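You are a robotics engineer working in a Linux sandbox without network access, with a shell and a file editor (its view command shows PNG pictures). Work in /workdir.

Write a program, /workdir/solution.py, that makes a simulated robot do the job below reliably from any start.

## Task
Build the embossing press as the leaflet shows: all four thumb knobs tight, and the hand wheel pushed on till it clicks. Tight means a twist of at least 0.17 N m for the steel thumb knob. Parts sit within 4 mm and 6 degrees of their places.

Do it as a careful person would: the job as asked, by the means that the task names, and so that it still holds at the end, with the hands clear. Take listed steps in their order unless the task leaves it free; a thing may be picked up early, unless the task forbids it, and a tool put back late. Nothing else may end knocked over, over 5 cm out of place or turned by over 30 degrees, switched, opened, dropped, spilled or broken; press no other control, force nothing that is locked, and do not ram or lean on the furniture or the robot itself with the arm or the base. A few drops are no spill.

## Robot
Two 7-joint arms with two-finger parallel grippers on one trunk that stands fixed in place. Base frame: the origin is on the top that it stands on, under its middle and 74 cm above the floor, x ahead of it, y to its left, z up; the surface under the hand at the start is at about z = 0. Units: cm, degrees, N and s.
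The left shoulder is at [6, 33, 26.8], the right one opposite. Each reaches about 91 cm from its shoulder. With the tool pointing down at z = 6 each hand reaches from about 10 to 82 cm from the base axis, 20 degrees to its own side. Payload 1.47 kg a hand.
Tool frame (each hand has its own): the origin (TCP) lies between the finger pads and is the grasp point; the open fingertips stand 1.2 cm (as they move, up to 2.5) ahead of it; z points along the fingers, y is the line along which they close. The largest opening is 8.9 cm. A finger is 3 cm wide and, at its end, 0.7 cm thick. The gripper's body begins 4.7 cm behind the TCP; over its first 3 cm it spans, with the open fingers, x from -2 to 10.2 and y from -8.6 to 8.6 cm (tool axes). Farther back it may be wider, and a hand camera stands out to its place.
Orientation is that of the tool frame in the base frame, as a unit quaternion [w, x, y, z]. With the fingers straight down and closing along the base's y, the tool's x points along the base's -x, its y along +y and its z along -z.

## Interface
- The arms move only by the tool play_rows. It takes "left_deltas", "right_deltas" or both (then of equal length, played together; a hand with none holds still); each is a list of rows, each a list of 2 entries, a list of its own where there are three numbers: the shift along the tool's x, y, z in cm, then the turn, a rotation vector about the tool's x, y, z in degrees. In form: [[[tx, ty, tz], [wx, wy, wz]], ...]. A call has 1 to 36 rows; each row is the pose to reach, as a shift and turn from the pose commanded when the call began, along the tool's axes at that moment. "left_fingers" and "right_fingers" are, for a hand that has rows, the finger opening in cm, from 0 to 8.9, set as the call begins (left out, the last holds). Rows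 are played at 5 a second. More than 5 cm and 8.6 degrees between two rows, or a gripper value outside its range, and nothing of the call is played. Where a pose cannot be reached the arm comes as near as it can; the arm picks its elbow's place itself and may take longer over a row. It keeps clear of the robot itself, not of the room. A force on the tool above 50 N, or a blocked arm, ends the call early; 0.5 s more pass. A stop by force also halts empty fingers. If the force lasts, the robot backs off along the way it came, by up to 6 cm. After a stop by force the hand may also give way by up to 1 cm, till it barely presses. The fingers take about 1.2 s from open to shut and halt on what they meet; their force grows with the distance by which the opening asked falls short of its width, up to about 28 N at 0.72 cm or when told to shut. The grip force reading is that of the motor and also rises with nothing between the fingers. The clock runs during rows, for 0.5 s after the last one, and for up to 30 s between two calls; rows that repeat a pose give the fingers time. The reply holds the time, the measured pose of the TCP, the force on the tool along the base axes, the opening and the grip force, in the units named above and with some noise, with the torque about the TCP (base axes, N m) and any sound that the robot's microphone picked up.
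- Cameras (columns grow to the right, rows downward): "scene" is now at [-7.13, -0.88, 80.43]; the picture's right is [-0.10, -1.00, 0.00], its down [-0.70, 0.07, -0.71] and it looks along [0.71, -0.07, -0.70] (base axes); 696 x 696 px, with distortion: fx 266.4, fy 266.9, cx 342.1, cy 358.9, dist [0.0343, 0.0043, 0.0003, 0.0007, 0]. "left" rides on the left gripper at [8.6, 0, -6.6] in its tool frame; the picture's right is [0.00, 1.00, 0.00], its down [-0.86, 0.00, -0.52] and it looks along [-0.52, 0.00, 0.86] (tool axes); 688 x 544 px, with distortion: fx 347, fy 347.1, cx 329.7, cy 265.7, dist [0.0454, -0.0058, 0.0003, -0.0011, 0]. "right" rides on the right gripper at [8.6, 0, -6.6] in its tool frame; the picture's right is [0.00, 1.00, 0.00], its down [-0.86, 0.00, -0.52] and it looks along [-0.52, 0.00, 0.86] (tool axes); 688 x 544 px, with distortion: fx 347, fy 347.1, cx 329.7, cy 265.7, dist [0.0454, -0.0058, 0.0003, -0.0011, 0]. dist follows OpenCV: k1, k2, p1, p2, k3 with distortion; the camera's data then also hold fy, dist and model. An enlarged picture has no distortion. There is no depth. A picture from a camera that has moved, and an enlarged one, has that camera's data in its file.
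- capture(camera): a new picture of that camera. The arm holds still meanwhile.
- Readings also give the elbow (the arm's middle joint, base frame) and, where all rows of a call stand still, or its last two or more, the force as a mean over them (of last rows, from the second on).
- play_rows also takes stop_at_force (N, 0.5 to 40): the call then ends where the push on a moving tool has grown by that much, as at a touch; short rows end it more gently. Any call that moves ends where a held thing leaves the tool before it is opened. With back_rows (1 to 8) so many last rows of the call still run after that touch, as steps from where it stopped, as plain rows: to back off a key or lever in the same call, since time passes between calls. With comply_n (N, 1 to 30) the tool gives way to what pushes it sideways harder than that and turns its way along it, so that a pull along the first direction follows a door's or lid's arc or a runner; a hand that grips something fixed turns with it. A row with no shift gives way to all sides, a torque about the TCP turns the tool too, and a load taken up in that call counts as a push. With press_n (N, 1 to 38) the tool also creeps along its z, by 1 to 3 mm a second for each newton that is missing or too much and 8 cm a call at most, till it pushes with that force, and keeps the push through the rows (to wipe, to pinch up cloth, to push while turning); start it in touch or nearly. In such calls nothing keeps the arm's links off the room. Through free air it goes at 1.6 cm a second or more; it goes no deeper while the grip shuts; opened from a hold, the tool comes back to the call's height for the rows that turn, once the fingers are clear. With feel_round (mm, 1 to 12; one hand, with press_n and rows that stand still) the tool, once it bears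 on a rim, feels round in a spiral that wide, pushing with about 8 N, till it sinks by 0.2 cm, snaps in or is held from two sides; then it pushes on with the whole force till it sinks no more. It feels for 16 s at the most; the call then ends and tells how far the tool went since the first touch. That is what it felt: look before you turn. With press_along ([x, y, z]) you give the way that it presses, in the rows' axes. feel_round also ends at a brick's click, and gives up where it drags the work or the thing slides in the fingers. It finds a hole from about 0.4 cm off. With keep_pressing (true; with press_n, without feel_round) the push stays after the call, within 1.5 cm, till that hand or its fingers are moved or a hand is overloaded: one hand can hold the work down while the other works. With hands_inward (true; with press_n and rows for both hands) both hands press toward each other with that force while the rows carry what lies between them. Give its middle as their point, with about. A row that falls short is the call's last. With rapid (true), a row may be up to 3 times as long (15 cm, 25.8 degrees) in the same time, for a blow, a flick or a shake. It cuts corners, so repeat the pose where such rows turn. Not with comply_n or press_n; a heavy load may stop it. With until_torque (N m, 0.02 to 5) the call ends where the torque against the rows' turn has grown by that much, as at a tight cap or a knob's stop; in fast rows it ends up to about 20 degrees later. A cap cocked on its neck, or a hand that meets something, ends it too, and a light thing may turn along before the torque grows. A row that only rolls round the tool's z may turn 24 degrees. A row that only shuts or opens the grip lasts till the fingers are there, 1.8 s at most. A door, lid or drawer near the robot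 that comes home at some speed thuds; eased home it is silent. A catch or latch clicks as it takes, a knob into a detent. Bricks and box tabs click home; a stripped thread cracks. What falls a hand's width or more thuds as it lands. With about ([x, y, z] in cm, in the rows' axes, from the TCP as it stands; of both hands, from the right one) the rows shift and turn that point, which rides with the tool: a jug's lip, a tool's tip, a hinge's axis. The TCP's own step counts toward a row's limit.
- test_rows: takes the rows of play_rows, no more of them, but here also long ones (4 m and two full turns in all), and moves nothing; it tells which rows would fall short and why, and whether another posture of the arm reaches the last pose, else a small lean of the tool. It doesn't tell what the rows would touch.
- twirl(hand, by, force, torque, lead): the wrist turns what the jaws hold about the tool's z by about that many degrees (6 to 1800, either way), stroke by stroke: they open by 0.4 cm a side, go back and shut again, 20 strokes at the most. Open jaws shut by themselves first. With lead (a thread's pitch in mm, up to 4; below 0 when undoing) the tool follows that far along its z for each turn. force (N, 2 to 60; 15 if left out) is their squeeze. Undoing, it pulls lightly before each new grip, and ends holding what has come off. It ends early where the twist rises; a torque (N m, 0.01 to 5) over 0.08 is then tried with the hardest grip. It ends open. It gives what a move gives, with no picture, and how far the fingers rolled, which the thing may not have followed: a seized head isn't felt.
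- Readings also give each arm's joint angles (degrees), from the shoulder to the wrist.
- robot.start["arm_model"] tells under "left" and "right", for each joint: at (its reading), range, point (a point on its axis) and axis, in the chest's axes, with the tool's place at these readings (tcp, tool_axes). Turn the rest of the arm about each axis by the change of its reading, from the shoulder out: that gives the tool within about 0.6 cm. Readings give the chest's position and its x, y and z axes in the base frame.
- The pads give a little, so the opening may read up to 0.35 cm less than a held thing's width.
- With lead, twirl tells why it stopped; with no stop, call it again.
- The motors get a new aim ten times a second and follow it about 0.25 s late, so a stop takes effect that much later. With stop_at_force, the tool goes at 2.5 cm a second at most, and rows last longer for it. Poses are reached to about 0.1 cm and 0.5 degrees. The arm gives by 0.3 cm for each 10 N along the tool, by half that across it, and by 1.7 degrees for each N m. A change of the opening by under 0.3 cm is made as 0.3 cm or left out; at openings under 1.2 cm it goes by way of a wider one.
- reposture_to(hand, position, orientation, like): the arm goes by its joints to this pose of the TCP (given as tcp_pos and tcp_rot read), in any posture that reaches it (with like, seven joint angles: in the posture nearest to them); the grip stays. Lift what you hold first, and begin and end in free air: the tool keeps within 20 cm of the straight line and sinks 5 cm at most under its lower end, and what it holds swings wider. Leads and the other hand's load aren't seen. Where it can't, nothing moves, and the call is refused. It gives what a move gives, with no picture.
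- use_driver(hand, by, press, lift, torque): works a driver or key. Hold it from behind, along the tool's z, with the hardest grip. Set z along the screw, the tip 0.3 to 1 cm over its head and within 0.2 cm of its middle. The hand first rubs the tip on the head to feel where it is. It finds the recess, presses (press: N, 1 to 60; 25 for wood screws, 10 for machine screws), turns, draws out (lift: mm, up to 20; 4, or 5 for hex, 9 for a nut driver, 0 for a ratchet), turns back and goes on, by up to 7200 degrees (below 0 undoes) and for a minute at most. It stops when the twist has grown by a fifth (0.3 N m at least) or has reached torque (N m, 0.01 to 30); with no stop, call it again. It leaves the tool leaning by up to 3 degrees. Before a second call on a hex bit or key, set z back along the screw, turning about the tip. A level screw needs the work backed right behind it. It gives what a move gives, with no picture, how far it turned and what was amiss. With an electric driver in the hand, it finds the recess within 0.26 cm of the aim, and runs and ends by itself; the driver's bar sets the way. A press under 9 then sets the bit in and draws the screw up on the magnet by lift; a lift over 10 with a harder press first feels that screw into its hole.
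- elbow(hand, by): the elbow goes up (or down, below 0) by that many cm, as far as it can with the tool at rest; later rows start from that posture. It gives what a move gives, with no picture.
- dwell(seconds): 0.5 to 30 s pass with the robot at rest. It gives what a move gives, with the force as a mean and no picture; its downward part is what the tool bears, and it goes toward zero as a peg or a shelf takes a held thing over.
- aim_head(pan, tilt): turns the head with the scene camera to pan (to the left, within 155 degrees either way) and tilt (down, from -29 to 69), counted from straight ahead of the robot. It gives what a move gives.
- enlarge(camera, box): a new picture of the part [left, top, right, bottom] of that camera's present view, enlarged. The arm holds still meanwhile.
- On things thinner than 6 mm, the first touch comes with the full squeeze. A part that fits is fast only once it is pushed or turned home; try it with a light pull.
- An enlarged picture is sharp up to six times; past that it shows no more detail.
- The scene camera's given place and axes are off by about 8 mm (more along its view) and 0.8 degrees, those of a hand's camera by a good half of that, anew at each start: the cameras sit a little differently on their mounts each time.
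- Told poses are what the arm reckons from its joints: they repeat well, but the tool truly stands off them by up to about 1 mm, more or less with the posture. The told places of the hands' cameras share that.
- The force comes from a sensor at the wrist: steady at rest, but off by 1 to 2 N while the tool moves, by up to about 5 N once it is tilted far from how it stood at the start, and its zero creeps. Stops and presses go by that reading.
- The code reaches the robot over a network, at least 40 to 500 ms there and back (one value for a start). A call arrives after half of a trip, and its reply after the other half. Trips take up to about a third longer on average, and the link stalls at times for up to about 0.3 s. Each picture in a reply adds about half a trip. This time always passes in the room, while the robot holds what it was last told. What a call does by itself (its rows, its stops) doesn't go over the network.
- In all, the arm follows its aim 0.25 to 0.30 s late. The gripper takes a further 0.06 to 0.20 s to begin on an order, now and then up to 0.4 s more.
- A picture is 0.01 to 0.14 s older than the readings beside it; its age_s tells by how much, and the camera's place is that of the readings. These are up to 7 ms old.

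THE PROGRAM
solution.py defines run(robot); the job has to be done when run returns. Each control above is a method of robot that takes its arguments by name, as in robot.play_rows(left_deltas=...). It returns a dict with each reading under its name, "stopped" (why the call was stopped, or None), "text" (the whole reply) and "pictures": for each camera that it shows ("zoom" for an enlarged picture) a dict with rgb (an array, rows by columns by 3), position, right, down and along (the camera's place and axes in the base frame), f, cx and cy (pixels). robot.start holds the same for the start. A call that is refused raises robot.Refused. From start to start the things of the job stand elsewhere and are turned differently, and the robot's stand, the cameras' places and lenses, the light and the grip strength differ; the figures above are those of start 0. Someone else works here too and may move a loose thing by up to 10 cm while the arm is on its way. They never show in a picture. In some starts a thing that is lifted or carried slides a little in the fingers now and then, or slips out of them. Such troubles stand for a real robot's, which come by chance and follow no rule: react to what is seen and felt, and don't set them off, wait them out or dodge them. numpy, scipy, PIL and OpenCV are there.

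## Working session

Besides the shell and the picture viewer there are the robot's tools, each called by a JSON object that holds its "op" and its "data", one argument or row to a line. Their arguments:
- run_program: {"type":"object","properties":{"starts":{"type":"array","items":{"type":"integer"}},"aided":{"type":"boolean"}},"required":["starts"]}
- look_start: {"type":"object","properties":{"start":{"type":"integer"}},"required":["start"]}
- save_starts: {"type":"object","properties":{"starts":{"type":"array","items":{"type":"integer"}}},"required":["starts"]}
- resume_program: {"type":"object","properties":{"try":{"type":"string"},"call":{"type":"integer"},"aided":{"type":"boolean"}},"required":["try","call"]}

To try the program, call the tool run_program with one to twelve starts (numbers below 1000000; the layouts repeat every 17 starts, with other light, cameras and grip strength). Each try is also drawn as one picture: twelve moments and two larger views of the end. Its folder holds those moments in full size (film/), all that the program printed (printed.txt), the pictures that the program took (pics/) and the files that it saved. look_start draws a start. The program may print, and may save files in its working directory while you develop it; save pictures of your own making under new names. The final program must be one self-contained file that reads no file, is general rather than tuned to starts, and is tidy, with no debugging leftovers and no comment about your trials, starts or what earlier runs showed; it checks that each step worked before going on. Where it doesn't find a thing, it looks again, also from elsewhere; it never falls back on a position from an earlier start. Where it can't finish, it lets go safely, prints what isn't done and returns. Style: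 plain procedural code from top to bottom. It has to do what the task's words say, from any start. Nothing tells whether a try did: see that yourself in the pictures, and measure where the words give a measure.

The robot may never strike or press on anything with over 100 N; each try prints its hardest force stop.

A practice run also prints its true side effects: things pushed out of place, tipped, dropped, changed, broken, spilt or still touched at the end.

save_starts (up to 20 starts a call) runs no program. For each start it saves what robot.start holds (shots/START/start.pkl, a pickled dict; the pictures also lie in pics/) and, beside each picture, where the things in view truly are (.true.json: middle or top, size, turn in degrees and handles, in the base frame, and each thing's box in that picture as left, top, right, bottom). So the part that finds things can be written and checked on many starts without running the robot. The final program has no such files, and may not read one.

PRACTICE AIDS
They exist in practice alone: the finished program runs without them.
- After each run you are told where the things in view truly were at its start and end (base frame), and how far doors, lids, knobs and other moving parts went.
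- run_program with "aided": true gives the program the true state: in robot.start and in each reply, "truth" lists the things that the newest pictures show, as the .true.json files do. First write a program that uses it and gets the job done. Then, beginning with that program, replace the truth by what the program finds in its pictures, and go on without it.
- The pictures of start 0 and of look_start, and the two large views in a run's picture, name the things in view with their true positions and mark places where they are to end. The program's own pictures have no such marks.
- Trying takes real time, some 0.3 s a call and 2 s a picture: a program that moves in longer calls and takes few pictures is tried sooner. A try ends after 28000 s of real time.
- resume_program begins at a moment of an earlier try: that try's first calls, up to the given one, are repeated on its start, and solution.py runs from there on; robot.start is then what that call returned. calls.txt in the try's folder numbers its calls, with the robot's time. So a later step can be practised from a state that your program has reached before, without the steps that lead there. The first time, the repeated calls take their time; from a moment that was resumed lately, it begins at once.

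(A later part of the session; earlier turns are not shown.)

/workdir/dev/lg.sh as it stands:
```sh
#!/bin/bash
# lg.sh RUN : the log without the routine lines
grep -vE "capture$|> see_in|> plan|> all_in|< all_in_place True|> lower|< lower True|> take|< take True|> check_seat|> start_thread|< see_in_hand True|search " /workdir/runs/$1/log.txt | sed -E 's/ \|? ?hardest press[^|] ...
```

```bash
cd /workdir; dev/lg.sh 017_start30 250 | awk '/^ *#5[2-9] |^ *#6[01] /{p=1} /^ *#62 /{p=0} p' | cut -c1-250; echo; dev/lg.sh 017_start30 420 | awk '/^ *#210 /{p=1} /^ *#217 /{p=0} p' | sed -E 's/ M\[.*el\[[^]]*\]//'; echo; dev/lg.sh 017_start30 200 | awk '/attempt steel/{p=1} /attempt feed/{p=0} p' | grep -E "plan|fit.*steel|attempt"; grep "< survey" runs/017_start30/log.txt | tr ';' '\n' | grep -E "roller|cradle"; grep "search.*steel r" runs/017_start30/log.txt
```

```text
 #52 t107 r deltas=4 -> [41.42 -4.63 18.86] rel[0. 0.2 0.] F[-0.3 0.2 -0.1] M[-0.03 -0.04 -0.01] w2.2 j[28 0 11 124 0 56 38] el[10. -30. 56.] e[-0.02 -0.03 -0.04]
 #53 t108 r deltas=2 -> [41.44 -4.64 18.86] rel[0. 0.2 0.] F[-0.3 0.2 -0.4] M[-0.04 -0.04 -0.01] w2.2 j[28 0 11 124 0 56 38] el[10. -30. 56.] e[-0. -0.04 -0.03]
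 #54 t110 r deltas=2 -> [41.43 -4.64 18.85] rel[-0. -0.3 0.] F[-0.4 0.1 -0.2] M[-0.02 -0.06 -0.01] w2.2 j[28 -1 11 125 0 56 39] el[10. -30. 56.] e[-0.01 -0.04 -0.04]
 fit [55] lower block share 0.80 [41.39 -4.65 14.66] r[-0.54 -0. 179.96] moved [-0.06 -0.01 0.] [0. -0. -0.04] err[-0.12 0.05 -0.04] tilt 1
 fit [55] lower block share 0.95 [41.41 -4.65 14.74] r[-0.05 0.17 179.93] moved [-0.05 -0.01 0.09] [-0.11 0.31 -0.07] err[-0.09 0.05 0.04] tilt 1
 fit [55] base share 0.72 [41.48 3.23 2.7] r[-0. -0. -0.17] moved [0.02 0.02 -0.] [0. 0. -0.01] 
 #56 t111 r deltas=2 -> [41.51 -4.62 16.79] rel[-0. -0.3 0.] F[-0.3 0.1 -0.3] M[-0.01 -0.05 0.] w2.2 j[28 1 11 126 0 52 39] el[11. -30. 56.] e[0.03 -0.05 -0.01]
 fit [57] lower block share 0.95 [41.48 -4.61 12.68] r[-0.04 0.17 179.97] moved [-0.01 0.02 0.] [-0. 0. 0.03] err[-0.12 -0.01 -0.02] tilt 1
 fit [57] lower block share 0.95 [41.49 -4.61 12.7] r[0.09 0.34 179.91] moved [-0. 0.02 0.02] [-0.11 0.09 -0.02] err[-0.11 -0. 0.] tilt 1
 fit [57] base share 0.74 [41.49 3.23 2.7] r[0. -0. -0.18] moved [0.01 0.01 -0.] [0. -0. -0.01] 
 #58 t113 r deltas=2 -> [41.49 -4.62 16.68] rel[-0. -0.3 0.] F[-0.2 0.3 -0.4] M[-0.03 -0.04 -0.01] w2.2 j[28 1 11 126 0 52 39] el[11. -29. 56.] e[-0.01 -0.04 -0.02]
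 #59 t116 r force=6 deltas=27 -> [41.5 -4.56 14.65] rel[-0. -0.3 0.1] F[-0.7 -0.1 -0.5] M[0. -0.04 -0.01] w2.2 j[28 3 11 128 -1 49 40] el[11. -29. 56.] e[0. 0.02 7.1] | stopped in row 10 (right hand): FORCE
 #60 t139 r n=6 deltas=3 round=2 along=[-0.01, 0.0, 1.0] -> [41.37 -4.7 7.39] rel[1.1 -1.7 0.6] F[-0.9 3.9 -0.1] M[0.04 -0.12 -0.11] w2.2 j[28 10 11 134 -4 34 41] el[15. -27. 55.] e[-0.1 -0.11 -7.26] | the right tool went since the first touch: [-0.1
 #61 t141 r deltas=3 fingers=3.2 -> [41.38 -4.7 7.39] rel[1.1 -1.8 0.5] F[0. 0.2 0.1] M[-0.03 -0.01 -0.01] w3.15 j[28 10 11 134 -4 34 41] el[15. -27. 55.] e[-0.1 -0.1 -0.]

 #210 t428 l deltas=2 -> [41.66 11.03 17.07] rel[-0. -0.1 0.2] F[-0.2 -0.4 -1.1] e[0.02 0.03 -0.02]
 fit [211] tall block share 0.90 [41.63 11.06 12.68] r[-0. -0.1 0.24] moved [-0.02 -0.01 0.] [-0. 0.01 -0.05] err[0.02 0.06 -0.02] tilt 0
 fit [211] tall block share 0.95 [41.68 11.06 12.76] r[-0.04 0.07 0.2] moved [0.03 -0. 0.08] [-0.04 0.18 -0.08] err[0.08 0.06 0.06] tilt 0
 fit [211] base share 0.87 [41.62 3.21 2.7] r[-0. -0. 0.01] moved [-0. -0.03 -0.] [0. 0. 0.] 
 #212 t430 l deltas=2 -> [41.66 10.91 16.98] rel[-0. -0.1 0.2] F[0.2 -0.4 -1.] e[0. -0.07 -0.01]
 #213 t433 l force=6 deltas=24 -> [41.7 10.98 14.88] rel[-0. -0.1 0.2] F[-0.2 -0.1 -0.7] e[0.04 0. 5.49] | stopped in row 10 (left hand): FORCE
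 #214 t447 l n=6 deltas=3 round=2 along=[-0.0, 0.0, 1.0] -> [41.65 10.96 9.7] rel[0.3 -0.7 0.] F[-0.2 -0.1 -1.2] e[-0.01 -0.02 -5.18] | the left tool went since the first touch: [-0.03, 0.04, -0.01] | stops so far: 1, the hardest at 50 N | stopped in row 3 (left hand): the force on the tool passed its limit at 50 N (the readings are from after the stop)
 #215 t449 l deltas=3 fingers=3.2 -> [41.65 10.99 9.67] rel[0.3 -0.7 0.] F[-0.2 0. -0.4] e[-0.01 0.02 -0.03] | stops so far: 1, the hardest at 50 N
 #216 t451 l deltas=6 -> [41.6 10.92 16.79] rel[0.3 -0.7 0.] F[-0.4 -0.4 -0.6] e[-0.04 -0.05 0.09] | stops so far: 1, the hardest at 50 N
 fit [217] tall block share 0.98 [41.67 11.08 5.37] r[0.25 -0.28 -0.11] moved [0.06 0.07 0.08] [-0.09 0.4 -0.12] err[0.16 0.07 0.07] tilt 0
 fit [217] tall block share 0.67 [41.65 11.07 5.78] r[0.24 -0.68 -0.07] moved [0.04 0.07 -0.01] [-0.1 -0. -0.08] err[0.13 0.07 0.48] tilt 0
 fit [217] tall block share 0.51 [41.59 11.05 6.31] r[0.46 -0.72 0.] moved [-0.03 0.04 0.01] [0.11 -0.05 -0.01] err[0.07 0.04 1.01] tilt 0
 < check_seat None lost False seat (0, 7.8, 2.6)
> attempt rubber roller (0, 0, 5.37) STATE 217
 < plan rubber roller mount=True right w2.8 wide 4.6 tilt 0 held [-2. 0. 1.58] r[69.28 -69.28 -69.28] cpu 49
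 #218 t453 l deltas=3 -> [41.54 10.92 22.] rel[0.2 -0.7 0.] F[-0.2 -0.1 -0.4] e[-0.1 -0.04 0.07] | stops so far: 1, the hardest at 50 N
 #219 t455 l reposture_to -> [50.99 36.35 32.02] rel[-0.3 -10.1 0.2] F[0. -0.2 -0.6] stops so far: 1, the hardest at 50 N
 #220 t458 r reposture_to -> [36.98 -26.41 22.04] rel[-0. -0.1 -90.] F[0. 0.7 -0.3] stops so far: 1, the hardest at 50 N
 #221 t460 r fingers=4.6 deltas=4 -> [36.94 -26.4 11.97] rel[-0.1 -0.1 -90.] F[-0.1 0.4 -0.5] e[-0.04 -0. 0.] | stops so far: 1, the hardest at 50 N
 fit [222] rubber roller share 0.79 [37.08 -24.36 3.89] r[-90. 0.19 -0.19] moved [0.1 0.04 0.] [0. -0. -0.16] err[-0.02 0.07 -0.01] tilt 90
 #223 t462 r deltas=2 -> [37.09 -26.37 10.01] rel[-0. -0.1 -90.] F[-0.1 0.4 -0.3] e[0.01 -0.01 0.04] | stops so far: 1, the hardest at 50 N
 #224 t465 r force=5 deltas=11 -> [37.13 -26.39 5.45] rel[-0. -0.1 -90.] F[0. 0.4 -0.3] e[0.05 -0.03 -0.02] | stops so far: 1, the hardest at 50 N
 fit [225] rubber roller share 0.86 [37.07 -24.42 3.89] r[-89.99 0.17 -0.17] moved [-0.02 -0.06 0.] [0.01 -0. 0.03] err[-0.03 0.01 -0.01] tilt 90
 #226 t468 r deltas=5 fingers=1.9 -> [37.1 -26.39 5.45] rel[-0.1 -0.1 -90.4] F[-1.9 -0.3 0.4] e[0.01 -0.02 -0.01] | stops so far: 1, the hardest at 50 N
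 #227 t470 r force=12 deltas=5 -> [37.11 -26.36 8.46] rel[-0.1 -0.3 -90.5] F[0. 0.4 -2.8] e[0.02 0.01 -0.] | stops so far: 1, the hardest at 50 N
 #228 t472 r deltas=8 -> [39.27 -12.53 18.11] rel[0. 0.4 -90.2] F[0. 0.3 -2.8] e[-0.02 0.03 0.03] | stops so far: 1, the hardest at 50 N
 #229 t474 r deltas=5 -> [41.52 1.2 18.06] rel[0. 0.4 -90.2] F[0.1 0.5 -2.8] e[0.04 -0.04 -0.02] | stops so far: 1, the hardest at 50 N
 #230 t475 r deltas=3 -> [41.52 1.21 14.26] rel[0. 0.4 -90.2] F[-0.3 0.5 -2.6] e[0.04 -0.03 0.02] | stops so far: 1, the hardest at 50 N
 #231 t476 r deltas=2 -> [41.52 1.21 14.28] rel[0. 0.4 -90.2] F[-0.2 0.3 -2.7] e[0.04 -0.03 0.04] | stops so far: 1, the hardest at 50 N
 fit [232] rubber roller share 0.72 [41.49 3.21 12.71] r[-89.75 0.17 0.21] moved [-0.03 -0. 0.] [0. -0. 0.19] err[-0.01 0.14 0.01] tilt 90
 fit [232] rubber roller share 0.79 [41.5 3.07 12.79] r[-88.7 0.17 0.21] moved [-0.02 -0.15 0.08] [1.06 -0.01 0.19] err[-0. -0.01 0.09] tilt 90
 fit [232] base share 0.76 [41.49 3.23 2.7] r[0. -0. -0.2] moved [0. -0.01 -0.] [0. -0. -0.] 
 #233 t478 r deltas=2 -> [41.55 1.16 12.27] rel[0.1 -0.1 -90.3] F[-0.1 0.5 -2.9] e[0.05 -0.07 0.03] | stops so far: 1, the hardest at 50 N
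 fit [234] rubber roller share 0.76 [41.51 3.15 10.69] r[-89.99 0.09 -0.34] moved [-0.03 -0. 0.] [0. -0. -0.14] err[-0.09 0.08 -0.01] tilt 90
 fit [234] rubber roller share 0.82 [41.51 3.01 10.78] r[-89.08 0.15 -0.4] moved [-0.03 -0.14 0.09] [0.92 -0. -0.21] err[-0.09 -0.06 0.08] tilt 90
 fit [234] base share 0.83 [41.47 3.22 2.7] r[0. -0. -0.2] moved [-0.02 -0. -0.] [0. -0. -0.] 
 #235 t480 r deltas=2 -> [41.53 1.18 12.14] rel[0.1 -0.1 -90.3] F[0. 0.4 -2.7] e[0.01 -0.05 -0.] | stops so far: 1, the hardest at 50 N
 #236 t484 r force=6 deltas=14 -> [41.55 1.23 9.68] rel[0.1 -0.3 -90.3] F[-0.3 -0.1 -2.3] e[0.03 0. 0.34] | stops so far: 1, the hardest at 50 N | stopped in row 14 (right hand): FORCE
 #237 t485 r deltas=3 fingers=3.8 -> [41.56 1.24 9.69] rel[0.1 -0.1 -90.3] F[-0.2 0.2 -0.2] e[0.03 0.01 0.01] | stops so far: 1, the hardest at 50 N
 #238 t487 r deltas=6 -> [41.5 1.27 16.63] rel[0.1 -0.1 -90.3] F[-0.1 0.1 -0.1] e[-0.02 0.04 -0.05] | stops so far: 1, the hardest at 50 N
 fit [239] rubber roller share 0.62 [41.55 3.29 8.1] r[-89.89 0.3 -0.6] moved [0.08 0.07 0.04] [0.19 0.05 -0.3] err[-0.05 0.12 0.] tilt 90
 fit [239] rubber roller share 0.24 [41.49 3.17 8.58] r[-89.92 0.07 -0.37] moved [0.02 -0.06 0.02] [0.15 0.05 -0.] err[-0.11 -0.01 0.48] tilt 90
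 fit [239] rubber roller share 0.48 [41.45 3.22 9.14] r[-90.08 -0.09 -0.23] moved [-0.02 0. 0.07] [-0.01 0.04 0.18] err[-0.15 0.05 1.04] tilt 90
 < check_seat None lost False seat (0, 0, 5.37)
> attempt pressure block (0, -7.8, 6) STATE 239
 < plan pressure block mount=True right w7.2 wide 8.8 tilt 0 held [0. 0. 2.09] r[127.28 127.28 0.] cpu 50
 #240 t489 r deltas=3 -> [41.49 1.3 22.06] rel[0.1 -0.1 -90.3] F[0.1 0.1 -0.6] e[-0.03 0.06 0.02] | stops so far: 1, the hardest at 50 N
 #241 t495 r reposture_to -> [54.88 -28.52 21.99] rel[-0. -0.3 89.6] F[-0.2 0.2 -0.2] stops so far: 1, the hardest at 50 N
 #242 t497 r fingers=8.8 deltas=5 -> [54.87 -28.52 10.09] rel[0.1 -0.1 89.6] F[-0.1 0.1 -0.2] e[0. -0.02 -0.] | stops so far: 1, the hardest at 50 N
 fit [243] pressure block share 0.95 [54.97 -28.57 1.5] r[0.01 0. -0.22] moved [0.1 -0.07 0.] [0.01 -0. 0.] err[-0.03 -0.07 0.] tilt 0
 #244 t498 r deltas=2 -> [55. -28.57 8.09] rel[0.1 -0.1 89.6] F[-0.1 0.3 -0.2] e[0.03 0. -0.] | stops so far: 1, the hardest at 50 N
 #245 t501 r force=5 deltas=11 -> [54.95 -28.57 3.57] rel[0.1 -0.1 89.6] F[0. 0.1 -0.1] e[-0.02 0. -0.02] | stops so far: 1, the hardest at 50 N
 fit [246] pressure block share 0.93 [54.97 -28.65 1.5] r[0.01 -0. -0.28] moved [-0. -0.08 0.] [0. -0. -0.06] err[-0.03 -0.15 0.] tilt 0
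 #247 t504 r deltas=5 fingers=6.3 -> [54.95 -28.6 3.59] rel[-0.1 0. 89.9] F[0.2 -0.1 0.] e[-0.02 -0.03 0.] | stops so far: 1, the hardest at 50 N
 #248 t506 r force=12 deltas=4 -> [54.96 -28.57 6.6] rel[-0.1 0.1 89.9] F[-0.1 0. -0.5] e[-0.01 0. 0.01] | stops so far: 1, the hardest at 50 N
 #249 t509 r deltas=9 -> [48.18 -16.59 17.24] rel[-0.1 0.1 89.9] F[0. 0.1 -0.4] e[-0.02 -0.01 0.04] | stops so far: 1, the hardest at 50 N
 #250 t511 r deltas=5 -> [41.4 -4.6 17.2] rel[-0.1 0.1 89.9] F[-0.1 0.2 -0.6] e[-0.04 -0.02 0.] | stops so far: 1, the hardest at 50 N
 #251 t512 r deltas=2 -> [41.38 -4.59 16.77] rel[-0.1 0.1 89.9] F[0. 0.1 -0.5] e[-0.06 -0.01 -0.02] | stops so far: 1, the hardest at 50 N
 #252 t513 r deltas=2 -> [41.39 -4.59 16.78] rel[-0.1 0.1 89.9] F[-0.1 0.1 -0.4] e[-0.05 -0.01 -0.01] | stops so far: 1, the hardest at 50 N
 fit [253] pressure block share 0.92 [41.38 -4.64 14.69] r[-0.16 -0. -0.17] moved [-0.01 -0.04 0.] [0. -0. -0.09] err[-0.02 -0.14 -0.01] tilt 0
 fit [253] pressure block share 0.95 [41.35 -4.56 14.76] r[0.73 -0.14 -0.17] moved [-0.04 0.04 0.07] [0.89 -0.14 -0.09] err[-0.05 -0.06 0.06] tilt 0
 fit [253] base share 0.65 [41.49 3.2 2.7] r[0. -0. -0.2] moved [0.01 -0.03 0.] [0. -0. 0.] 
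 #254 t515 r deltas=2 -> [41.46 -4.53 14.8] rel[-0.1 0.1 89.9] F[-0.1 0. -0.6] e[-0.01 0.03 0.01] | stops so far: 1, the hardest at 50 N
 fit [255] pressure block share 0.93 [41.44 -4.61 12.71] r[-0.16 -0. -0.21] moved [-0.01 -0.03 0.] [0. -0. -0.04] err[-0.06 -0.21 0.01] tilt 0
 fit [255] pressure block share 0.96 [41.42 -4.53 12.77] r[0.68 -0.11 -0.19] moved [-0.02 0.05 0.06] [0.84 -0.1 -0.02] err[-0.08 -0.14 0.07] tilt 0
 fit [255] base share 0.76 [41.49 3.2 2.7] r[0. -0. -0.2] moved [0.01 0. 0.] [-0. -0. 0.] 
 #256 t516 r deltas=2 -> [41.47 -4.54 14.67] rel[-0.1 0.1 89.9] F[0. -0.1 -0.5] e[-0.02 -0.01 -0.02] | stops so far: 1, the hardest at 50 N
 #257 t519 r force=6 deltas=17 -> [41.53 -4.51 14.22] rel[-0.1 0.1 89.9] F[0.2 -0.1 0.1] e[0.04 0.02 3.73] | stops so far: 1, the hardest at 50 N | stopped in row 6 (right hand): FORCE
 #258 t525 r n=6 deltas=3 round=2 along=[0.0, 0.0, 1.0] -> [41.46 -4.65 10.78] rel[-0.1 -0.1 90.] F[-0.2 0.2 0.1] e[-0.04 -0.13 -3.44] | the right tool went since the first touch: [-0.13, -0.2, -3.44] | stops so far: 1, the hardest at 50 N | stopped in row 3 (right hand): it sank and bears again, or is held from two sides
 #259 t526 r deltas=3 fingers=8.2 -> [41.48 -4.64 10.78] rel[-0.1 -0.1 90.] F[0.1 0. -0.2] e[-0.01 -0.09 0.] | stops so far: 1, the hardest at 50 N
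 #260 t528 r deltas=6 -> [41.44 -4.65 17.79] rel[-0.1 -0.1 90.] F[0. 0. -0.3] e[-0.05 -0.1 0.01] | stops so far: 1, the hardest at 50 N
 fit [261] pressure block share 0.90 [41.46 -4.58 8.71] r[0.09 -0.17 -0.18] moved [-0.01 0.03 0.02] [0.08 0. -0.05] err[-0.04 -0.08 0.01] tilt 0
 fit [261] pressure block share 0.16 [41.47 -4.58 9.17] r[0.01 -0.15 -0.39] moved [0.01 0.02 -0.03] [0. 0.02 -0.26] err[-0.03 -0.08 0.47] tilt 0
 fit [261] pressure block share 0.31 [41.49 -4.67 9.73] r[0.01 -0.16 -0.26] moved [0.02 -0.07 0.03] [0. 0. -0.13] err[-0.01 -0.17 1.03] tilt 0
 < check_seat None lost False seat (0, -7.8, 6)
> attempt pressure block (0, 7.8, 6) STATE 261
 < plan pressure block mount=True left w7.2 wide 8.8 tilt 0 held [-0. 0. 2.09] r[-127.28 -127.28 0.] cpu 51
 #262 t530 r deltas=3 -> [41.44 -4.62 21.97] rel[-0.1 -0.1 89.9] F[0. 0.3 -0.1] e[-0.04 -0.05 -0.02] | stops so far: 1, the hardest at 50 N
 #263 t533 r reposture_to -> [51.02 -29.68 31.98] rel[0.2 -9.9 0.2] F[-0.1 0.2 -0.1] stops so far: 1, the hardest at 50 N
 #264 t536 l reposture_to -> [55.13 32.57 22.] rel[-0.1 -0.1 -89.8] F[-0.2 -0.4 -0.7] stops so far: 1, the hardest at 50 N
 #265 t538 l fingers=8.8 deltas=5 -> [55.13 32.61 10.12] rel[-0. -0.1 -89.7] F[-0.1 -0.1 -0.5] e[-0.02 -0. 0.03] | stops so far: 1, the hardest at 50 N
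 fit [266] pressure block share 0.99 [55.11 32.62 1.5] r[0. 0.01 -179.87] moved [-0.04 0.01 0.] [0.01 -0. -0.06] err[0.11 0.12 0.] tilt 0
 #267 t540 l deltas=2 -> [55.1 32.62 8.12] rel[-0. -0.1 -89.7] F[0. -0.3 -0.5] e[-0.01 0.01 0.03] | stops so far: 1, the hardest at 50 N
 #268 t543 l force=5 deltas=11 -> [55.1 32.59 3.6] rel[-0. -0.1 -89.7] F[-0.3 -0.5 -0.3] e[-0.01 -0.02 0.01] | stops so far: 1, the hardest at 50 N
 fit [269] pressure block share 1.00 [55.1 32.64 1.5] r[0. 0.03 -179.71] moved [-0.01 0.02 0.] [0.02 -0. 0.15] err[0.1 0.14 0.] tilt 0
 #270 t546 l deltas=5 fingers=6.3 -> [55.11 32.59 3.62] rel[-0. -0.1 -89.7] F[-0.3 -0.3 -0.2] e[-0. -0.02 0.03] | stops so far: 1, the hardest at 50 N
 #271 t548 l force=12 deltas=5 -> [55.15 32.61 6.58] rel[-0. -0.1 -89.7] F[-0.1 -0.4 -1.] e[0.04 0. -0.01] | stops so far: 1, the hardest at 50 N
 #272 t550 l deltas=9 -> [48.34 21.86 17.18] rel[0. 0.3 -89.9] F[-0.3 -0.2 -1.1] e[-0.03 0.05 -0.02] | stops so far: 1, the hardest at 50 N
 #273 t552 l deltas=5 -> [41.57 10.97 17.23] rel[0. 0.3 -89.9] F[-0.2 -0.2 -0.4] e[-0.04 -0.04 0.03] | stops so far: 1, the hardest at 50 N
 #274 t553 l deltas=2 -> [41.61 11.09 16.77] rel[0. 0.3 -89.9] F[-0.2 -0.2 -0.9] e[-0. 0.08 -0.02] | stops so far: 1, the hardest at 50 N
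 #275 t554 l deltas=2 -> [41.64 10.95 16.79] rel[0. 0.3 -89.9] F[-0.1 -0.1 -0.5] e[0.03 -0.06 0.] | stops so far: 1, the hardest at 50 N
 fit [276] pressure block share 0.99 [41.66 10.97 14.7] r[-0.26 0.26 -179.95] moved [0.02 0.02 0.] [0. 0. -0.03] err[0.06 0.07 0.1] tilt 0
 fit [276] pressure block share 0.98 [41.66 11.13 14.59] r[-0.19 2.6 -179.98] moved [0.03 0.18 -0.11] [1.49 -0.04 -0.08] err[0.06 0.22 -0.01] tilt 0
 fit [276] base share 0.69 [41.63 3.2 2.7] r[-0. -0. 0.01] moved [0.01 -0.01 0.] [-0. -0. -0.] 
 #277 t556 l deltas=2 -> [41.64 11. 14.77] rel[-0. -0.1 -89.8] F[-0.5 -0.2 -0.4] e[0.04 0.02 -0.02] | stops so far: 1, the hardest at 50 N
< truncated lines 111-281 >
... at 50 N
 #405 t1213 l fingers=4.02 deltas=5 -> [45.53 35.4 11.] rel[-0.1 -0.1 -14.] F[-0.1 0.1 -0.8] e[-0.05 -0.05 -0.04] | stops so far: 1, the hardest at 50 N
 fit [406] thumb knob share 0.85 [45.56 35.39 1.5] r[0. 0.01 15.46] moved [-0.02 -0.07 0.] [0. 0.01 -0.37] err[0.06 0.09 -0.05] tilt 0
 #407 t1214 l deltas=2 -> [45.59 35.38 9.06] rel[-0.1 -0.1 -14.6] F[0.2 0.2 -1.] e[0.03 -0.01 0.02] | stops so far: 1, the hardest at 50 N
 #408 t1217 l force=5 deltas=11 -> [45.54 35.36 4.54] rel[-0.1 -0.1 -14.6] F[-0.3 0.4 -0.7] e[-0.02 -0.03 -0.] | stops so far: 1, the hardest at 50 N
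 fit [409] thumb knob share 0.98 [45.52 35.38 1.51] r[0.01 0.02 14.95] moved [-0.05 -0.01 0.01] [0. 0.01 -0.51] err[0.02 0.08 -0.04] tilt 0
 #410 t1220 l deltas=4 fingers=1.52 -> [45.55 35.35 4.54] rel[-0.1 -0.1 -14.6] F[-0.1 0.3 -0.6] e[-0.01 -0.03 -0.] | stops so far: 1, the hardest at 50 N
 #411 t1222 l force=12 deltas=5 -> [45.52 35.35 7.55] rel[-0.1 -0.1 -14.6] F[0.2 0.5 -1.2] e[-0.04 -0.03 0.01] | stops so far: 1, the hardest at 50 N
 #412 t1227 l deltas=14 -> [44.9 23.23 17.67] rel[0.4 -0. 42.6] F[-0.1 0.3 -0.9] e[0. 0.02 -0.07] | stops so far: 1, the hardest at 50 N
 #413 t1230 l deltas=11 -> [44.23 11.03 17.77] rel[0. 0.1 99.9] F[0.1 0.2 -1.3] e[-0.02 -0.02 0.03] | stops so far: 1, the hardest at 50 N
 #414 t1231 l deltas=2 -> [44.23 11.07 17.77] rel[0. 0.1 99.9] F[0.1 0.2 -1.3] e[-0.02 0.02 0.03] | stops so far: 1, the hardest at 50 N
 #415 t1232 l deltas=2 -> [44.24 11.07 17.77] rel[0. 0.1 99.9] F[0. 0.2 -1.3] e[-0.01 0.02 0.03] | stops so far: 1, the hardest at 50 N
 fit [416] thumb knob share 0.96 [44.28 11.06 14.73] r[0.04 0.14 129.9] moved [0.05 -0.01 0.] [-0. 0. -0.] err[0.08 -0.04 0.08] tilt 0
 fit [416] thumb knob share 1.00 [44.28 11.15 14.85] r[-0.39 1.04 129.92] moved [0.04 0.08 0.12] [-0.79 -0. 0.01] err[0.08 0.06 0.2] tilt 0
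 fit [416] base share 0.51 [41.61 3.28 2.7] r[-0. -0. 0.01] moved [-0.04 0.03 -0.] [0. -0. 0.] 
 #417 t1234 l deltas=2 -> [44.15 11.14 15.71] rel[-0.1 0.1 99.9] F[-0.2 0. -1.4] e[-0.01 0.05 -0.03] | stops so far: 1, the hardest at 50 N
 fit [418] thumb knob share 0.96 [44.21 11.12 12.67] r[-0.1 0.19 129.9] moved [0.02 -0. 0.] [-0. -0. 0.] err[0.11 0.02 0.02] tilt 0
 fit [418] thumb knob share 0.98 [44.2 11.2 12.77] r[-0.46 0.91 129.91] moved [0.01 0.08 0.1] [-0.65 -0.02 0.01] err[0.1 0.11 0.12] tilt 0
 fit [418] base share 0.56 [41.62 3.28 2.7] r[-0. -0. 0.01] moved [0.01 0. -0.] [-0. -0. 0.] 
 #419 t1235 l deltas=2 -> [44.15 11.14 15.58] rel[0. 0.1 99.9] F[0. 0. -1.4] e[-0. 0.04 -0.06] | stops so far: 1, the hardest at 50 N
 #420 t1238 l force=4 deltas=8 -> [44.14 11.09 14.62] rel[0.4 -0.1 100.4] F[-0.2 -0.3 -1.3] e[-0.01 -0.01 -0.02] | stops so far: 1, the hardest at 50 N
 #421 t1242 l n=4 n=2 about=[-0.02, 0.06, 3.04] deltas=20 -> [44.09 10.99 14.42] rel[0.5 -0.2 -151.] F[-1.4 0.2 1.8] e[-0.06 -0.11 -0.21] | stops so far: 1, the hardest at 50 N
 #422 t1244 l force=4 deltas=5 -> [44.09 10.99 14.42] rel[0.5 -0.2 -150.8] F[-0.1 -0.1 -1.] e[0. 0. -0.5] | stops so far: 1, the hardest at 50 N | stopped in row 4 (left hand): FORCE
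 < start_thread None lost False seat None
 #423 t1246 l deltas=3 fingers=3.22 -> [44.09 10.99 14.42] rel[0.5 -0.2 -150.8] F[-0.1 0.2 -1.] e[-0. 0. -0.] | stops so far: 1, the hardest at 50 N
 #424 t1247 l deltas=2 -> [44.18 11.06 14.4] rel[-0.3 0. -150.8] F[-0.1 0. -0.6] e[-0.04 -0.02 -0.02] | stops so far: 1, the hardest at 50 N
 #425 t1317 l twirl by=1440 force=15 torque=0.25 lead=1.25 -> [44.14 11.01 14.11] rel[-1.1 0.4 179.2] F[0.1 0.3 -0.8] stops so far: 1, the hardest at 50 N | fingers rolled: 1110.0 | strokes: 7
 #426 t1384 l twirl by=1440 force=15 torque=0.25 lead=1.25 -> [44.13 10.98 13.75] rel[0.1 -1. -62.1] F[0.2 0. -0.6] stops so far: 1, the hardest at 50 N | fingers rolled: 814.0 | strokes: 7 | stopped: the twist at the wrist rose to the torque asked for
 #427 t1386 l deltas=3 fingers=3.22 -> [44.13 10.98 13.74] rel[0.1 -1. -62.1] F[0.1 0.4 -0.5] e[0. 0. -0.01] | stops so far: 1, the hardest at 50 N
 #428 t1388 l deltas=6 -> [44.02 11.13 20.76] rel[0.1 -1.1 -62.] F[0. 0.1 -0.8] e[-0.01 0.1 0.01] | stops so far: 1, the hardest at 50 N
 fit [429] thumb knob share 0.94 [44.23 11.06 10.74] r[0.31 -0.69 -68.26] moved [0.01 -0.02 0.05] [0.34 0.12 -6.16] err[0.12 0.06 0.09] tilt 0
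 fit [429] thumb knob share 0.93 [44.29 10.94 10.99] r[0.21 -0.87 -67.8] moved [0.07 -0.14 -0.21] [0.16 0.02 -5.69] err[0.18 -0.05 0.34] tilt 0
 fit [429] thumb knob share 0.32 [44.2 11.09 11.71] r[0.18 -0.97 -68.66] moved [-0.01 0.01 0.01] [0.1 -0.04 -6.55] err[0.09 0.1 1.06] tilt 0
 < check_seat None lost False seat (2.6, 7.8, 8)
> attempt gear guard (0, -10.4, 0) STATE 429
 < plan gear guard mount=True right w5.2 wide 7.2 tilt 0 held [-0.5 0. 8.23] r[127.28 -127.28 -0.] cpu 59
 #430 t1390 l reposture_to -> [51. 36.13 32.03] rel[-0.1 -10.1 0.] F[0.2 0.1 -0.8] stops so far: 1, the hardest at 50 N
 #431 t1393 r reposture_to -> [54.96 -35.12 21.98] rel[0. 0. -89.1] F[-0.8 0.5 0.1] stops so far: 1, the hardest at 50 N
 #432 t1394 r fingers=7.2 deltas=3 -> [54.89 -35.1 16.22] rel[0. 0. -89.] F[-0.7 0.7 0.1] e[-0.05 0. -0.01] | stops so far: 1, the hardest at 50 N
 fit [433] gear guard share 0.99 [55. -34.43 1.5] r[0.03 -0.02 -0.13] moved [0.06 0.17 0.] [0.03 0. -1.15] err[-0. 0.07 0.] tilt 0
 #434 t1396 r deltas=2 -> [54.95 -34.95 14.26] rel[-0. -0.1 -90.] F[-0.7 0.4 0.2] e[-0.04 -0.01 0.03] | stops so far: 1, the hardest at 50 N
 #435 t1399 r force=5 deltas=11 -> [54.98 -34.94 9.72] rel[-0. -0.1 -90.] F[-0.9 0.8 0.2] e[-0.01 -0.01 -0.01] | stops so far: 1, the hardest at 50 N
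 fit [436] gear guard share 0.96 [54.98 -34.42 1.51] r[0.02 -0.02 -0.04] moved [-0.02 0.01 0.01] [-0.01 0. 0.09] err[-0.02 0.08 0.01] tilt 0
 #437 t1402 r deltas=5 fingers=4.3 -> [54.98 -34.94 9.74] rel[-0. -0.1 -90.] F[-0.5 0.6 0.4] e[-0.01 -0.01 0.01] | stops so far: 1, the hardest at 50 N
 #438 t1404 r force=12 deltas=5 -> [55. -34.94 12.74] rel[-0. -0.1 -90.] F[-0.8 0.5 -0.4] e[0.01 -0.01 0.01] | stops so far: 1, the hardest at 50 N
 #439 t1406 r deltas=7 -> [50.46 -25.99 22.95] rel[-0. -0.1 -90.] F[-1. 0.4 -0.6] e[-0.02 0. 0.02] | stops so far: 1, the hardest at 50 N
 #440 t1408 r deltas=4 -> [45.95 -17.06 22.91] rel[0.1 -0. -90.2] F[-0.9 0.6 -0.4] e[-0.02 -0.01 -0.02] | stops so far: 1, the hardest at 50 N
 #441 t1409 r deltas=4 -> [41.45 -8.07 22.95] rel[0. 0.1 -90.2] F[-0.8 0.7 -0.4] e[-0. 0.03 0.02] | stops so far: 1, the hardest at 50 N
 #442 t1411 r deltas=4 -> [41.43 -8.13 15.04] rel[0. 0.1 -90.2] F[-0.8 0.5 -0.4] e[-0.02 -0.03 0.01] | stops so far: 1, the hardest at 50 N
 #443 t1412 r deltas=2 -> [41.45 -8.13 15.07] rel[0.1 -0. -90.2] F[-0.9 0.6 -0.7] e[-0. -0.03 0.04] | stops so far: 1, the hardest at 50 N
 fit [444] gear guard share 0.83 [41.43 -7.58 6.84] r[0.08 -0.08 -0.19] moved [-0.03 0.04 0.] [0. 0. -0.03] err[-0.08 0.12 0.04] tilt 0
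 fit [444] gear guard share 0.99 [41.42 -7.61 6.95] r[0.52 -0.3 -0.48] moved [-0.04 0.01 0.11] [0.44 -0.22 -0.31] err[-0.1 0.05 0.15] tilt 0
 fit [444] base share 0.49 [41.5 3.2 2.7] r[0. -0. -0.2] moved [0.01 0.01 -0.] [0. 0. -0.] 
 #445 t1414 r deltas=2 -> [41.54 -8.02 12.93] rel[-0.5 0. -90.2] F[-0.9 0.5 -0.7] e[0. 0.02 0.01] | stops so far: 1, the hardest at 50 N
 fit [446] gear guard share 1.00 [41.47 -7.57 4.81] r[0.11 0.1 -0.48] moved [0.01 -0.01 0.] [-0.01 -0. -0.01] err[-0.03 0.02 0.11] tilt 1
 fit [446] gear guard share 1.00 [41.47 -7.59 4.82] r[0.01 0.02 -0.55] moved [0.02 -0.04 0.02] [-0.1 -0.08 -0.07] err[-0.02 0. 0.12] tilt 1
 fit [446] base share 0.90 [41.52 3.26 2.7] r[0. -0. -0.2] moved [0.01 0.06 0.] [-0. -0. 0.] 
 #447 t1416 r deltas=2 -> [41.58 -7.64 12.82] rel[-0.5 0. -90.] F[-1. -2.6 0.3] e[0.04 -0.07 -0.] | stops so far: 1, the hardest at 50 N
 #448 t1419 r force=6 deltas=13 -> [41.56 -7.52 10.97] rel[-0.5 -0.1 -89.8] F[-0.8 -0.4 0.5] e[0.02 0.05 0.45] | stops so far: 1, the hardest at 50 N | stopped in row 12 (right hand): FORCE
 #449 t1421 r deltas=3 fingers=5.8 -> [41.56 -7.52 10.97] rel[-0.5 -0.1 -89.8] F[-0.8 0.4 0.1] e[0.01 0.04 -0.] | stops so far: 1, the hardest at 50 N
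 #450 t1422 r deltas=6 -> [41.63 -7.52 17.99] rel[-0.5 -0.1 -89.8] F[-0.7 0.3 0.3] e[0.06 -0.02 0.02] | stops so far: 1, the hardest at 50 N
 fit [451] gear guard share 0.99 [41.55 -7.03 2.78] r[0.44 -0.02 -0.02] moved [0.07 0.11 0.08] [0.41 -0.05 0.14] err[-0.05 0.04 0.08] tilt 0
 fit [451] gear guard share 0.80 [41.56 -7.12 3.1] r[-0.1 -0.13 -0.01] moved [0.08 0.02 -0.1] [-0.12 -0.15 0.15] err[-0.05 -0.01 0.4] tilt 0
 fit [451] gear guard share 0.55 [41.51 -7.12 3.69] r[-0.06 -0.1 5.59] moved [0.03 0.01 -0.] [-0.09 -0.12 5.75] err[-0.09 -0.02 0.99] tilt 0
 < check_seat None lost False seat (0, -10.4, 0)
> attempt hand wheel (0, 9.1, 5.37) STATE 451
 < plan hand wheel mount=True left w5.56 wide 7.6 tilt 0 held [-0. -0. 3.47] r[173.87 -46.59 -0.] cpu 60
 #452 t1425 r deltas=3 -> [41.62 -7.48 21.96] rel[-0.5 -0.1 -89.8] F[-1. 0.6 -0.2] e[0.04 0.03 -0.02] | stops so far: 1, the hardest at 50 N
 #453 t1428 r reposture_to -> [50.95 -29.85 32.] rel[-0.1 -9.9 0.2] F[-0.9 0.6 -0.2] stops so far: 1, the hardest at 50 N
 #454 t1429 l reposture_to -> [55.16 37.89 21.99] rel[0.1 0.2 -14.8] F[-0.3 0.3 -1.] stops so far: 1, the hardest at 50 N
 #455 t1432 l fingers=7.56 deltas=5 -> [55.13 37.94 11.45] rel[0.2 -0. -14.7] F[-0.3 0.4 -0.9] e[-0. 0. -0.02] | stops so far: 1, the hardest at 50 N
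 fit [456] hand wheel share 0.92 [55.1 37.87 1.5] r[0.02 0.01 14.96] moved [-0.04 -0.07 0.] [0.01 0.01 -0.21] 
 #457 t1434 l deltas=2 -> [55.06 37.86 9.47] rel[0.2 -0. -14.8] F[-0.1 0.3 -0.5] e[-0.04 -0.01 0.] | stops so far: 1, the hardest at 50 N
 #458 t1436 l force=5 deltas=11 -> [55.05 37.89 4.99] rel[-0.2 0. -15.1] F[0.1 0.1 -0.6] e[-0.05 0.02 0.02] | stops so far: 1, the hardest at 50 N
 fit [459] hand wheel share 0.81 [55. 37.88 1.5] r[0.04 0.04 15.07] moved [-0.1 0.01 0.] [0.01 0.03 0.11] 
 #460 t1439 l deltas=5 fingers=4.66 -> [55.07 37.89 5.03] rel[-0.1 0. -15.1] F[0.2 0.1 -0.5] e[-0.02 0.01 0.06] | stops so far: 1, the hardest at 50 N
 #461 t1442 l force=12 deltas=5 -> [55.07 37.9 7.95] rel[-0.1 0. -15.1] F[0.1 0.3 -1.1] e[-0.02 0.02 -0.02] | stops so far: 1, the hardest at 50 N
 #462 t1444 l deltas=6 -> [55.13 37.9 22.04] rel[-0.1 0. -15.1] F[0.1 0.1 -0.8] e[0.05 0.02 0.02] | stops so far: 1, the hardest at 50 N
 #463 t1447 l reposture_to -> [41.64 20.33 20.08] rel[-80.9 -46.6 -46.6] F[1.1 -0.4 -1.9] stops so far: 1, the hardest at 50 N
 #464 t1449 l deltas=5 -> [41.61 20.35 8.07] rel[-80.9 -46.5 -46.7] F[0.9 -0.6 -2.] e[-0. -0. 0.] | stops so far: 1, the hardest at 50 N
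 fit [465] hand wheel share 0.84 [41.57 16.88 8.01] r[-87.67 -23.35 -23.45] moved [-0.04 0. -0.05] [0. -0.02 -0.] 
 fit [465] hand wheel share 0.82 [41.53 16.87 7.94] r[-86.98 -22.75 -23.99] moved [-0.08 -0.02 -0.13] [0.85 -0.03 -0.53] 
 fit [465] base share 0.38 [41.58 3.29 2.7] r[-0. -0. 0.01] moved [-0.04 0. -0.] [-0. 0. 0.] 
 #466 t1450 l deltas=2 -> [41.61 17.64 8.12] rel[-80.8 -46.6 -46.6] F[0.9 -0.7 -2.] e[-0. -0.01 0.] | stops so far: 1, the hardest at 50 N
 fit [467] hand wheel share 0.81 [41.58 14.17 8.07] r[-87.6 -23.47 -23.42] moved [-0. 0. 0.01] [0.01 -0.04 -0.] 
 fit [467] hand wheel share 0.83 [41.55 14.16 8.04] r[-87.06 -22.85 -23.94] moved [-0.03 -0.02 -0.02] [0.71 -0.01 -0.56] 
 fit [467] base share 0.72 [41.51 3.28 2.7] r[-0. -0. 0.01] moved [-0.07 -0.01 -0.] [-0. 0. 0.] 
 #468 t1454 l force=6 deltas=13 -> [41.56 15.97 8.07] rel[-80.7 -46.6 -46.6] F[1. 1.9 -2.3] e[0.02 0.12 -0.03] | stops so far: 1, the hardest at 50 N
 #469 t1456 l n=16 deltas=3 n=4 -> [41.67 15.89 8.04] rel[-80.5 -46.9 -46.5] F[-0.8 15.6 -1.4] e[0.12 0.02 -0.06] | stops so far: 1, the hardest at 50 N
 #470 t1457 l n=38 deltas=3 n=4 -> [41.66 15.03 8.04] rel[-80.5 -47. -46.2] F[-2.2 23.9 0.2] e[0.09 -0.84 -0.05] | heard: snap | stops so far: 1, the hardest at 50 N
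 #471 t1460 l deltas=4 fingers=7.06 -> [41.61 14.99 8.04] rel[-80.5 -47. -46.2] F[1.3 -0.6 -1.6] e[0.02 -0.04 -0.04] | stops so far: 1, the hardest at 50 N
 #472 t1462 l deltas=5 -> [41.47 18.69 8.12] rel[-80.9 -46.5 -46.8] F[0.7 -0.6 -1.7] e[-0.1 -1.34 0.04] | stops so far: 1, the hardest at 50 N
 fit [473] hand wheel share 0.91 [41.62 12.41 8.01] r[-87.55 -23.42 -23.29] moved [0.12 0.03 -0.05] [0.08 0.15 -0.47] 
 fit [473] hand wheel share 0.22 [41.52 12.91 8.07] r[-88.08 -20.24 -19.43] moved [0.02 0.03 -0.] [0.03 4.65 -0.03] 
 fit [473] hand wheel share 0.22 [41.5 13.37 8.02] r[-87.38 -24.39 -23.48] moved [-0.01 -0.01 -0.05] [0.01 -0.59 0.01] 
 < check_seat None lost False seat (0, 9.1, 5.37)
PRINT The press is built.
#474 t1464 l deltas=5 -> [41.36 18.74 22.06] rel[-81. -46.7 -46.7] F[1.3 -0.4 -1.1] e[-0.2 0.05 0.09] | stops so far: 1, the hardest at 50 N
#475 t1467 l reposture_to -> [50.96 36.21 32.05] rel[0.1 -10.1 0.] F[0.2 0.1 -0.8] stops so far: 1, the hardest at 50 N

> attempt steel roller (0, 0, 1.97) STATE 86
 < plan steel roller mount=True right w2.8 wide 4.6 tilt 0 held [1. 0. 1.58] r[69.28 69.28 69.28] cpu 31
 fit [91] steel roller share 0.78 [44.04 -24.4 3.89] r[-0.23 -127.19 127.16] moved [0.01 0.05 0.] [0.01 0. -0.72] err[-0.05 1.36 -0.01] tilt 90
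 fit [94] steel roller share 0.74 [44.04 -24.39 3.9] r[-0.16 -127.22 127.19] moved [-0. 0.01 0.] [-0. 0. 0.06] err[-0.06 1.37 -0.] tilt 90
 fit [102] steel roller share 0.64 [41.49 3.25 9.28] r[-89.84 0.1 -0.1] moved [0.01 0.02 0.] [-0. -0. 0.03] err[-0.01 -1.41 -0.03] tilt 90
 fit [102] steel roller share 0.81 [41.47 3.3 9.42] r[-89.87 0.23 -0.23] moved [-0.02 0.08 0.15] [-0.03 0. -0.13] err[-0.04 -1.36 0.12] tilt 90
 fit [104] steel roller share 0.83 [41.46 3.19 7.29] r[-89.87 0.22 -0.22] moved [-0.02 -0.01 0.] [-0. -0. 0.01] err[-0.05 -1.37 0.19] tilt 90
 fit [104] steel roller share 0.83 [41.46 3.19 7.29] r[-89.96 0.22 -0.22] moved [-0.02 -0.02 0.] [-0.09 0. 0.] err[-0.05 -1.37 0.19] tilt 90
 fit [109] steel roller share 0.70 [41.57 3.24 4.73] r[-89.86 0.23 -0.25] moved [0.08 0.02 0.06] [0.01 -0.01 -0.03] err[-0.04 -1.42 0.03] tilt 90
 fit [109] steel roller share 0.65 [41.58 3.26 5.09] r[-89.88 0.32 -0.31] moved [0.09 0.04 -0.07] [-0.01 0.01 -0.12] err[-0.03 -1.4 0.39] tilt 90
 fit [109] steel roller share 0.50 [41.48 3.3 5.69] r[-89.88 0.25 -0.31] moved [-0.01 0.08 0.02] [-0.01 -0.04 -0.08] err[-0.13 -1.36 0.99] tilt 90
 rubber roller [ 37.  -24.4   3.9] [-90.   0.  -0.] 
 steel roller [ 44.  -24.5   3.9] [  -1.  127. -127.] 
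 cradle [ 37.  -32.2   1.5] [-0.  0. -0.] 
 cradle [ 37.  -16.5   1.5] [-0.  0. -0.] 
 cradle [ 44.  -16.6   1.5] [   0.   -0. -179.] 
 cradle [ 44.1 -32.3   1.5] [   0.   -0. -179.] 
  search 38 steel roller 0.24 [58.6  8.6  3.9] [  -0.  127. -127.] | 0.17 [58.  26.3  3.9] [-68.  72. -72.] | 0.16 [52.3 26.4  3.9] [-67. -72.  72.] | 0.14 [55.7 26.4  3.9] [-70. -68.  68.]
  search 42 steel roller 0.47 [ 44.  -24.5   3.9] [  -1.  127. -127.] | 0.26 [58.5 -4.5  3.9] [-90.   0.  -0.] | 0.15 [ 44.  -26.5   3.9] [  -7. -124.  124.] | 0.14 [ 57.8 -22.4   3.9] [-72.  66. -66.]
```

```bash
cd /workdir; dev/lg.sh 017_start46 230 | awk '/PRINT thumb/{p=1} p' | sed -E 's/ M\[.*el\[[^]]*\]//' | grep -vE "reposture_to ->.* 2[01]\.[0-9]*\]" | head -42
```

```text
 PRINT thumb knob: the part slipped out of the fingers
 > clear_hand thumb knob
 #332 t713 l deltas=4 fingers=3.22 -> [45.32 31.77 17.74] rel[0.1 -0. -4.6] F[0.4 -0.3 0.3] e[0.01 -0.02 -0.02]
 #333 t715 l deltas=6 -> [45.29 31.76 24.79] rel[0.1 -0. -4.6] F[0.7 -0.3 0.] e[-0.02 -0.02 0.03]
 < clear_hand None lost True seat None
> find thumb knob STATE 333
 #335 t719 l deltas=7 fingers=8.9 -> [39.29 31.84 21.03] rel[-0. -18.1 -0.1] F[0.6 -0.2 0.5] e[-0.01 0.04 0.02]
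 spot [336, 338, 340, 342, 344] thumb knob share 0.80 [44.43 30.65 3.24] r[178.36 -22.54 0.91] cpu 53
< find seat None [44.43 30.65 3.21] r[178.36 -22.54 0.91] tilt 179 err[-0.06 0.04 -0.04] tilt 180
> attempt thumb knob (2.6, -7.8, 8) STATE 344
 < plan thumb knob mount=False left w2.42 wide 3.8 tilt 0 held [-0.01 0. 1.04] r[0. 0.6 0.] cpu 54
 #346 t746 l fingers=3.82 deltas=5 -> [44.42 30.66 10.72] rel[-0.1 0.3 -14.4] F[0.2 -0.1 0.1] e[-0.02 -0. -0.03]
 fit [347] thumb knob share 0.95 [44.38 30.65 3.21] r[176.47 -34.11 0.88] moved [-0.04 0. 0.] [0. 0. -7.48] err[-0.11 0.05 -0.04] tilt 180
 #348 t748 l deltas=3 -> [44.4 30.66 8.75] rel[-0.1 0.1 -21.8] F[0.4 -0.3 0.1] e[-0. -0. -0.01]
 #349 t751 l force=5 deltas=11 -> [44.39 30.64 4.27] rel[-0.1 0.1 -21.8] F[0.3 -0.2 0.4] e[-0.01 -0.01 0.01]
 fit [350] thumb knob share 0.94 [44.35 30.66 3.22] r[176.54 -33.77 0.87] moved [-0.03 0.01 0.] [0. 0. 0.22] err[-0.14 0.06 -0.03] tilt 180
 #351 t753 l deltas=4 fingers=1.52 -> [44.4 30.64 4.3] rel[-0.1 0.1 -21.8] F[0.5 -0.4 0.4] e[0.01 -0.01 0.04]
 > set_down thumb knob
 #352 t755 l force=12 deltas=5 -> [44.39 30.66 7.33] rel[-0.1 0.1 -21.8] F[0.1 -0.2 -0.4] e[-0. 0.01 0.07]
 #353 t762 l force=12 deltas=6 -> [44.38 30.64 21.98] rel[-0.1 0.1 -21.8] F[0.3 -0.6 -0.2] e[-0.01 -0.01 -0.02]
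 fit [354] thumb knob share 0.88 [44.34 30.7 20.94] r[176.53 -33.98 0.75] moved [-0.02 0.06 0.] [-0. -0. -0.] err[-0.15 0.1 -0.01] tilt 180
 fit [354] thumb knob share 0.88 [44.4 30.69 21.02] r[176.68 -34.05 0.75] moved [0.03 0.05 0.08] [0.15 -0.03 -0.03] err[-0.1 0.09 0.07] tilt 180
 #355 t764 l reposture_to -> [47.53 30.94 22.05] rel[0. 0.8 0.1] F[0.1 -0.4 -0.2] 
 #356 t766 l deltas=5 -> [47.51 30.92 8.23] rel[0. 0.6 0.] F[0. -0.4 0.] e[-0.02 0.02 -0.01]
 #357 t769 l force=4 deltas=17 -> [47.55 30.91 4.29] rel[0. 0.6 0.] F[-0.1 -0.5 0.5] e[0.02 0.01 0.85] | stopped in row 13 (left hand): FORCE
 #358 t771 l deltas=3 fingers=3.42 -> [47.56 30.91 4.28] rel[0. 0.6 0.] F[0.2 -0.8 0.4] e[0.02 0.01 -0.01]
 #359 t772 l deltas=6 -> [47.61 30.93 11.24] rel[0. 0.6 0.] F[0.7 -0.8 0.3] e[-0.01 0.03 -0.05]
 < set_down None lost True seat None
> find thumb knob STATE 359
 #360 t774 l deltas=5 -> [47.63 30.89 22.07] rel[0. 0.6 0.] F[0.3 0. 0.3] e[0.01 -0.02 0.03]
 #362 t779 l deltas=7 fingers=8.9 -> [41.48 30.94 21.01] rel[-0.1 -18.2 0.1] F[0.3 -0.4 0.5] e[-0.01 -0.02 0.]
 spot [363, 365, 367, 369, 371] thumb knob share 0.78 [47.59 30.99 3.28] r[177.32 -23.07 1.34] cpu 56
< find seat None [47.59 30.99 3.23] r[177.32 -23.07 1.34] tilt 179 err[-0. 0.07 -0.02] tilt 180
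> attempt thumb knob (2.6, -7.8, 8) STATE 371
 < plan thumb knob mount=False left w2.42 wide 3.8 tilt 1 held [-0.02 0. 1.04] r[0. 1.01 0.] cpu 57
 #372 t796 l reposture_to -> [47.65 31.13 22.05] rel[-1. 0.2 -14.8] F[0.2 -0.5 0.4] 
 #373 t797 l fingers=3.82 deltas=5 -> [47.64 31.1 10.78] rel[-1. 0.3 -14.8] F[0.1 -0.3 0.6] e[-0. -0.02 0.01]
 fit [374] thumb knob share 0.95 [47.54 30.98 3.23] r[178.75 -7.43 1.49] moved [-0.04 -0.01 0.] [0.01 0.01 10.07] err[-0.04 0.06 -0.02] tilt 180
 #375 t799 l deltas=3 -> [47.55 31.11 8.74] rel[-0.9 0.2 -4.8] F[0. -0.7 0.5] e[-0.02 0.03 -0.03]
 #376 t802 l force=5 deltas=11 -> [47.6 30.99 4.29] rel[-0.9 0.2 -4.8] F[-0.1 -0.5 0.5] e[0.04 -0.01 0.02]
 fit [377] thumb knob share 0.91 [47.5 30.97 3.23] r[178.94 -0.73 1.54] moved [-0.04 -0.01 0.] [0. 0.01 4.3] err[-0.08 0.05 -0.02] tilt 180
 #378 t804 l deltas=4 fingers=1.52 -> [47.61 30.99 4.3] rel[-0.9 0.1 -4.8] F[0. -0.5 1.] e[0.04 -0.01 0.02]
```

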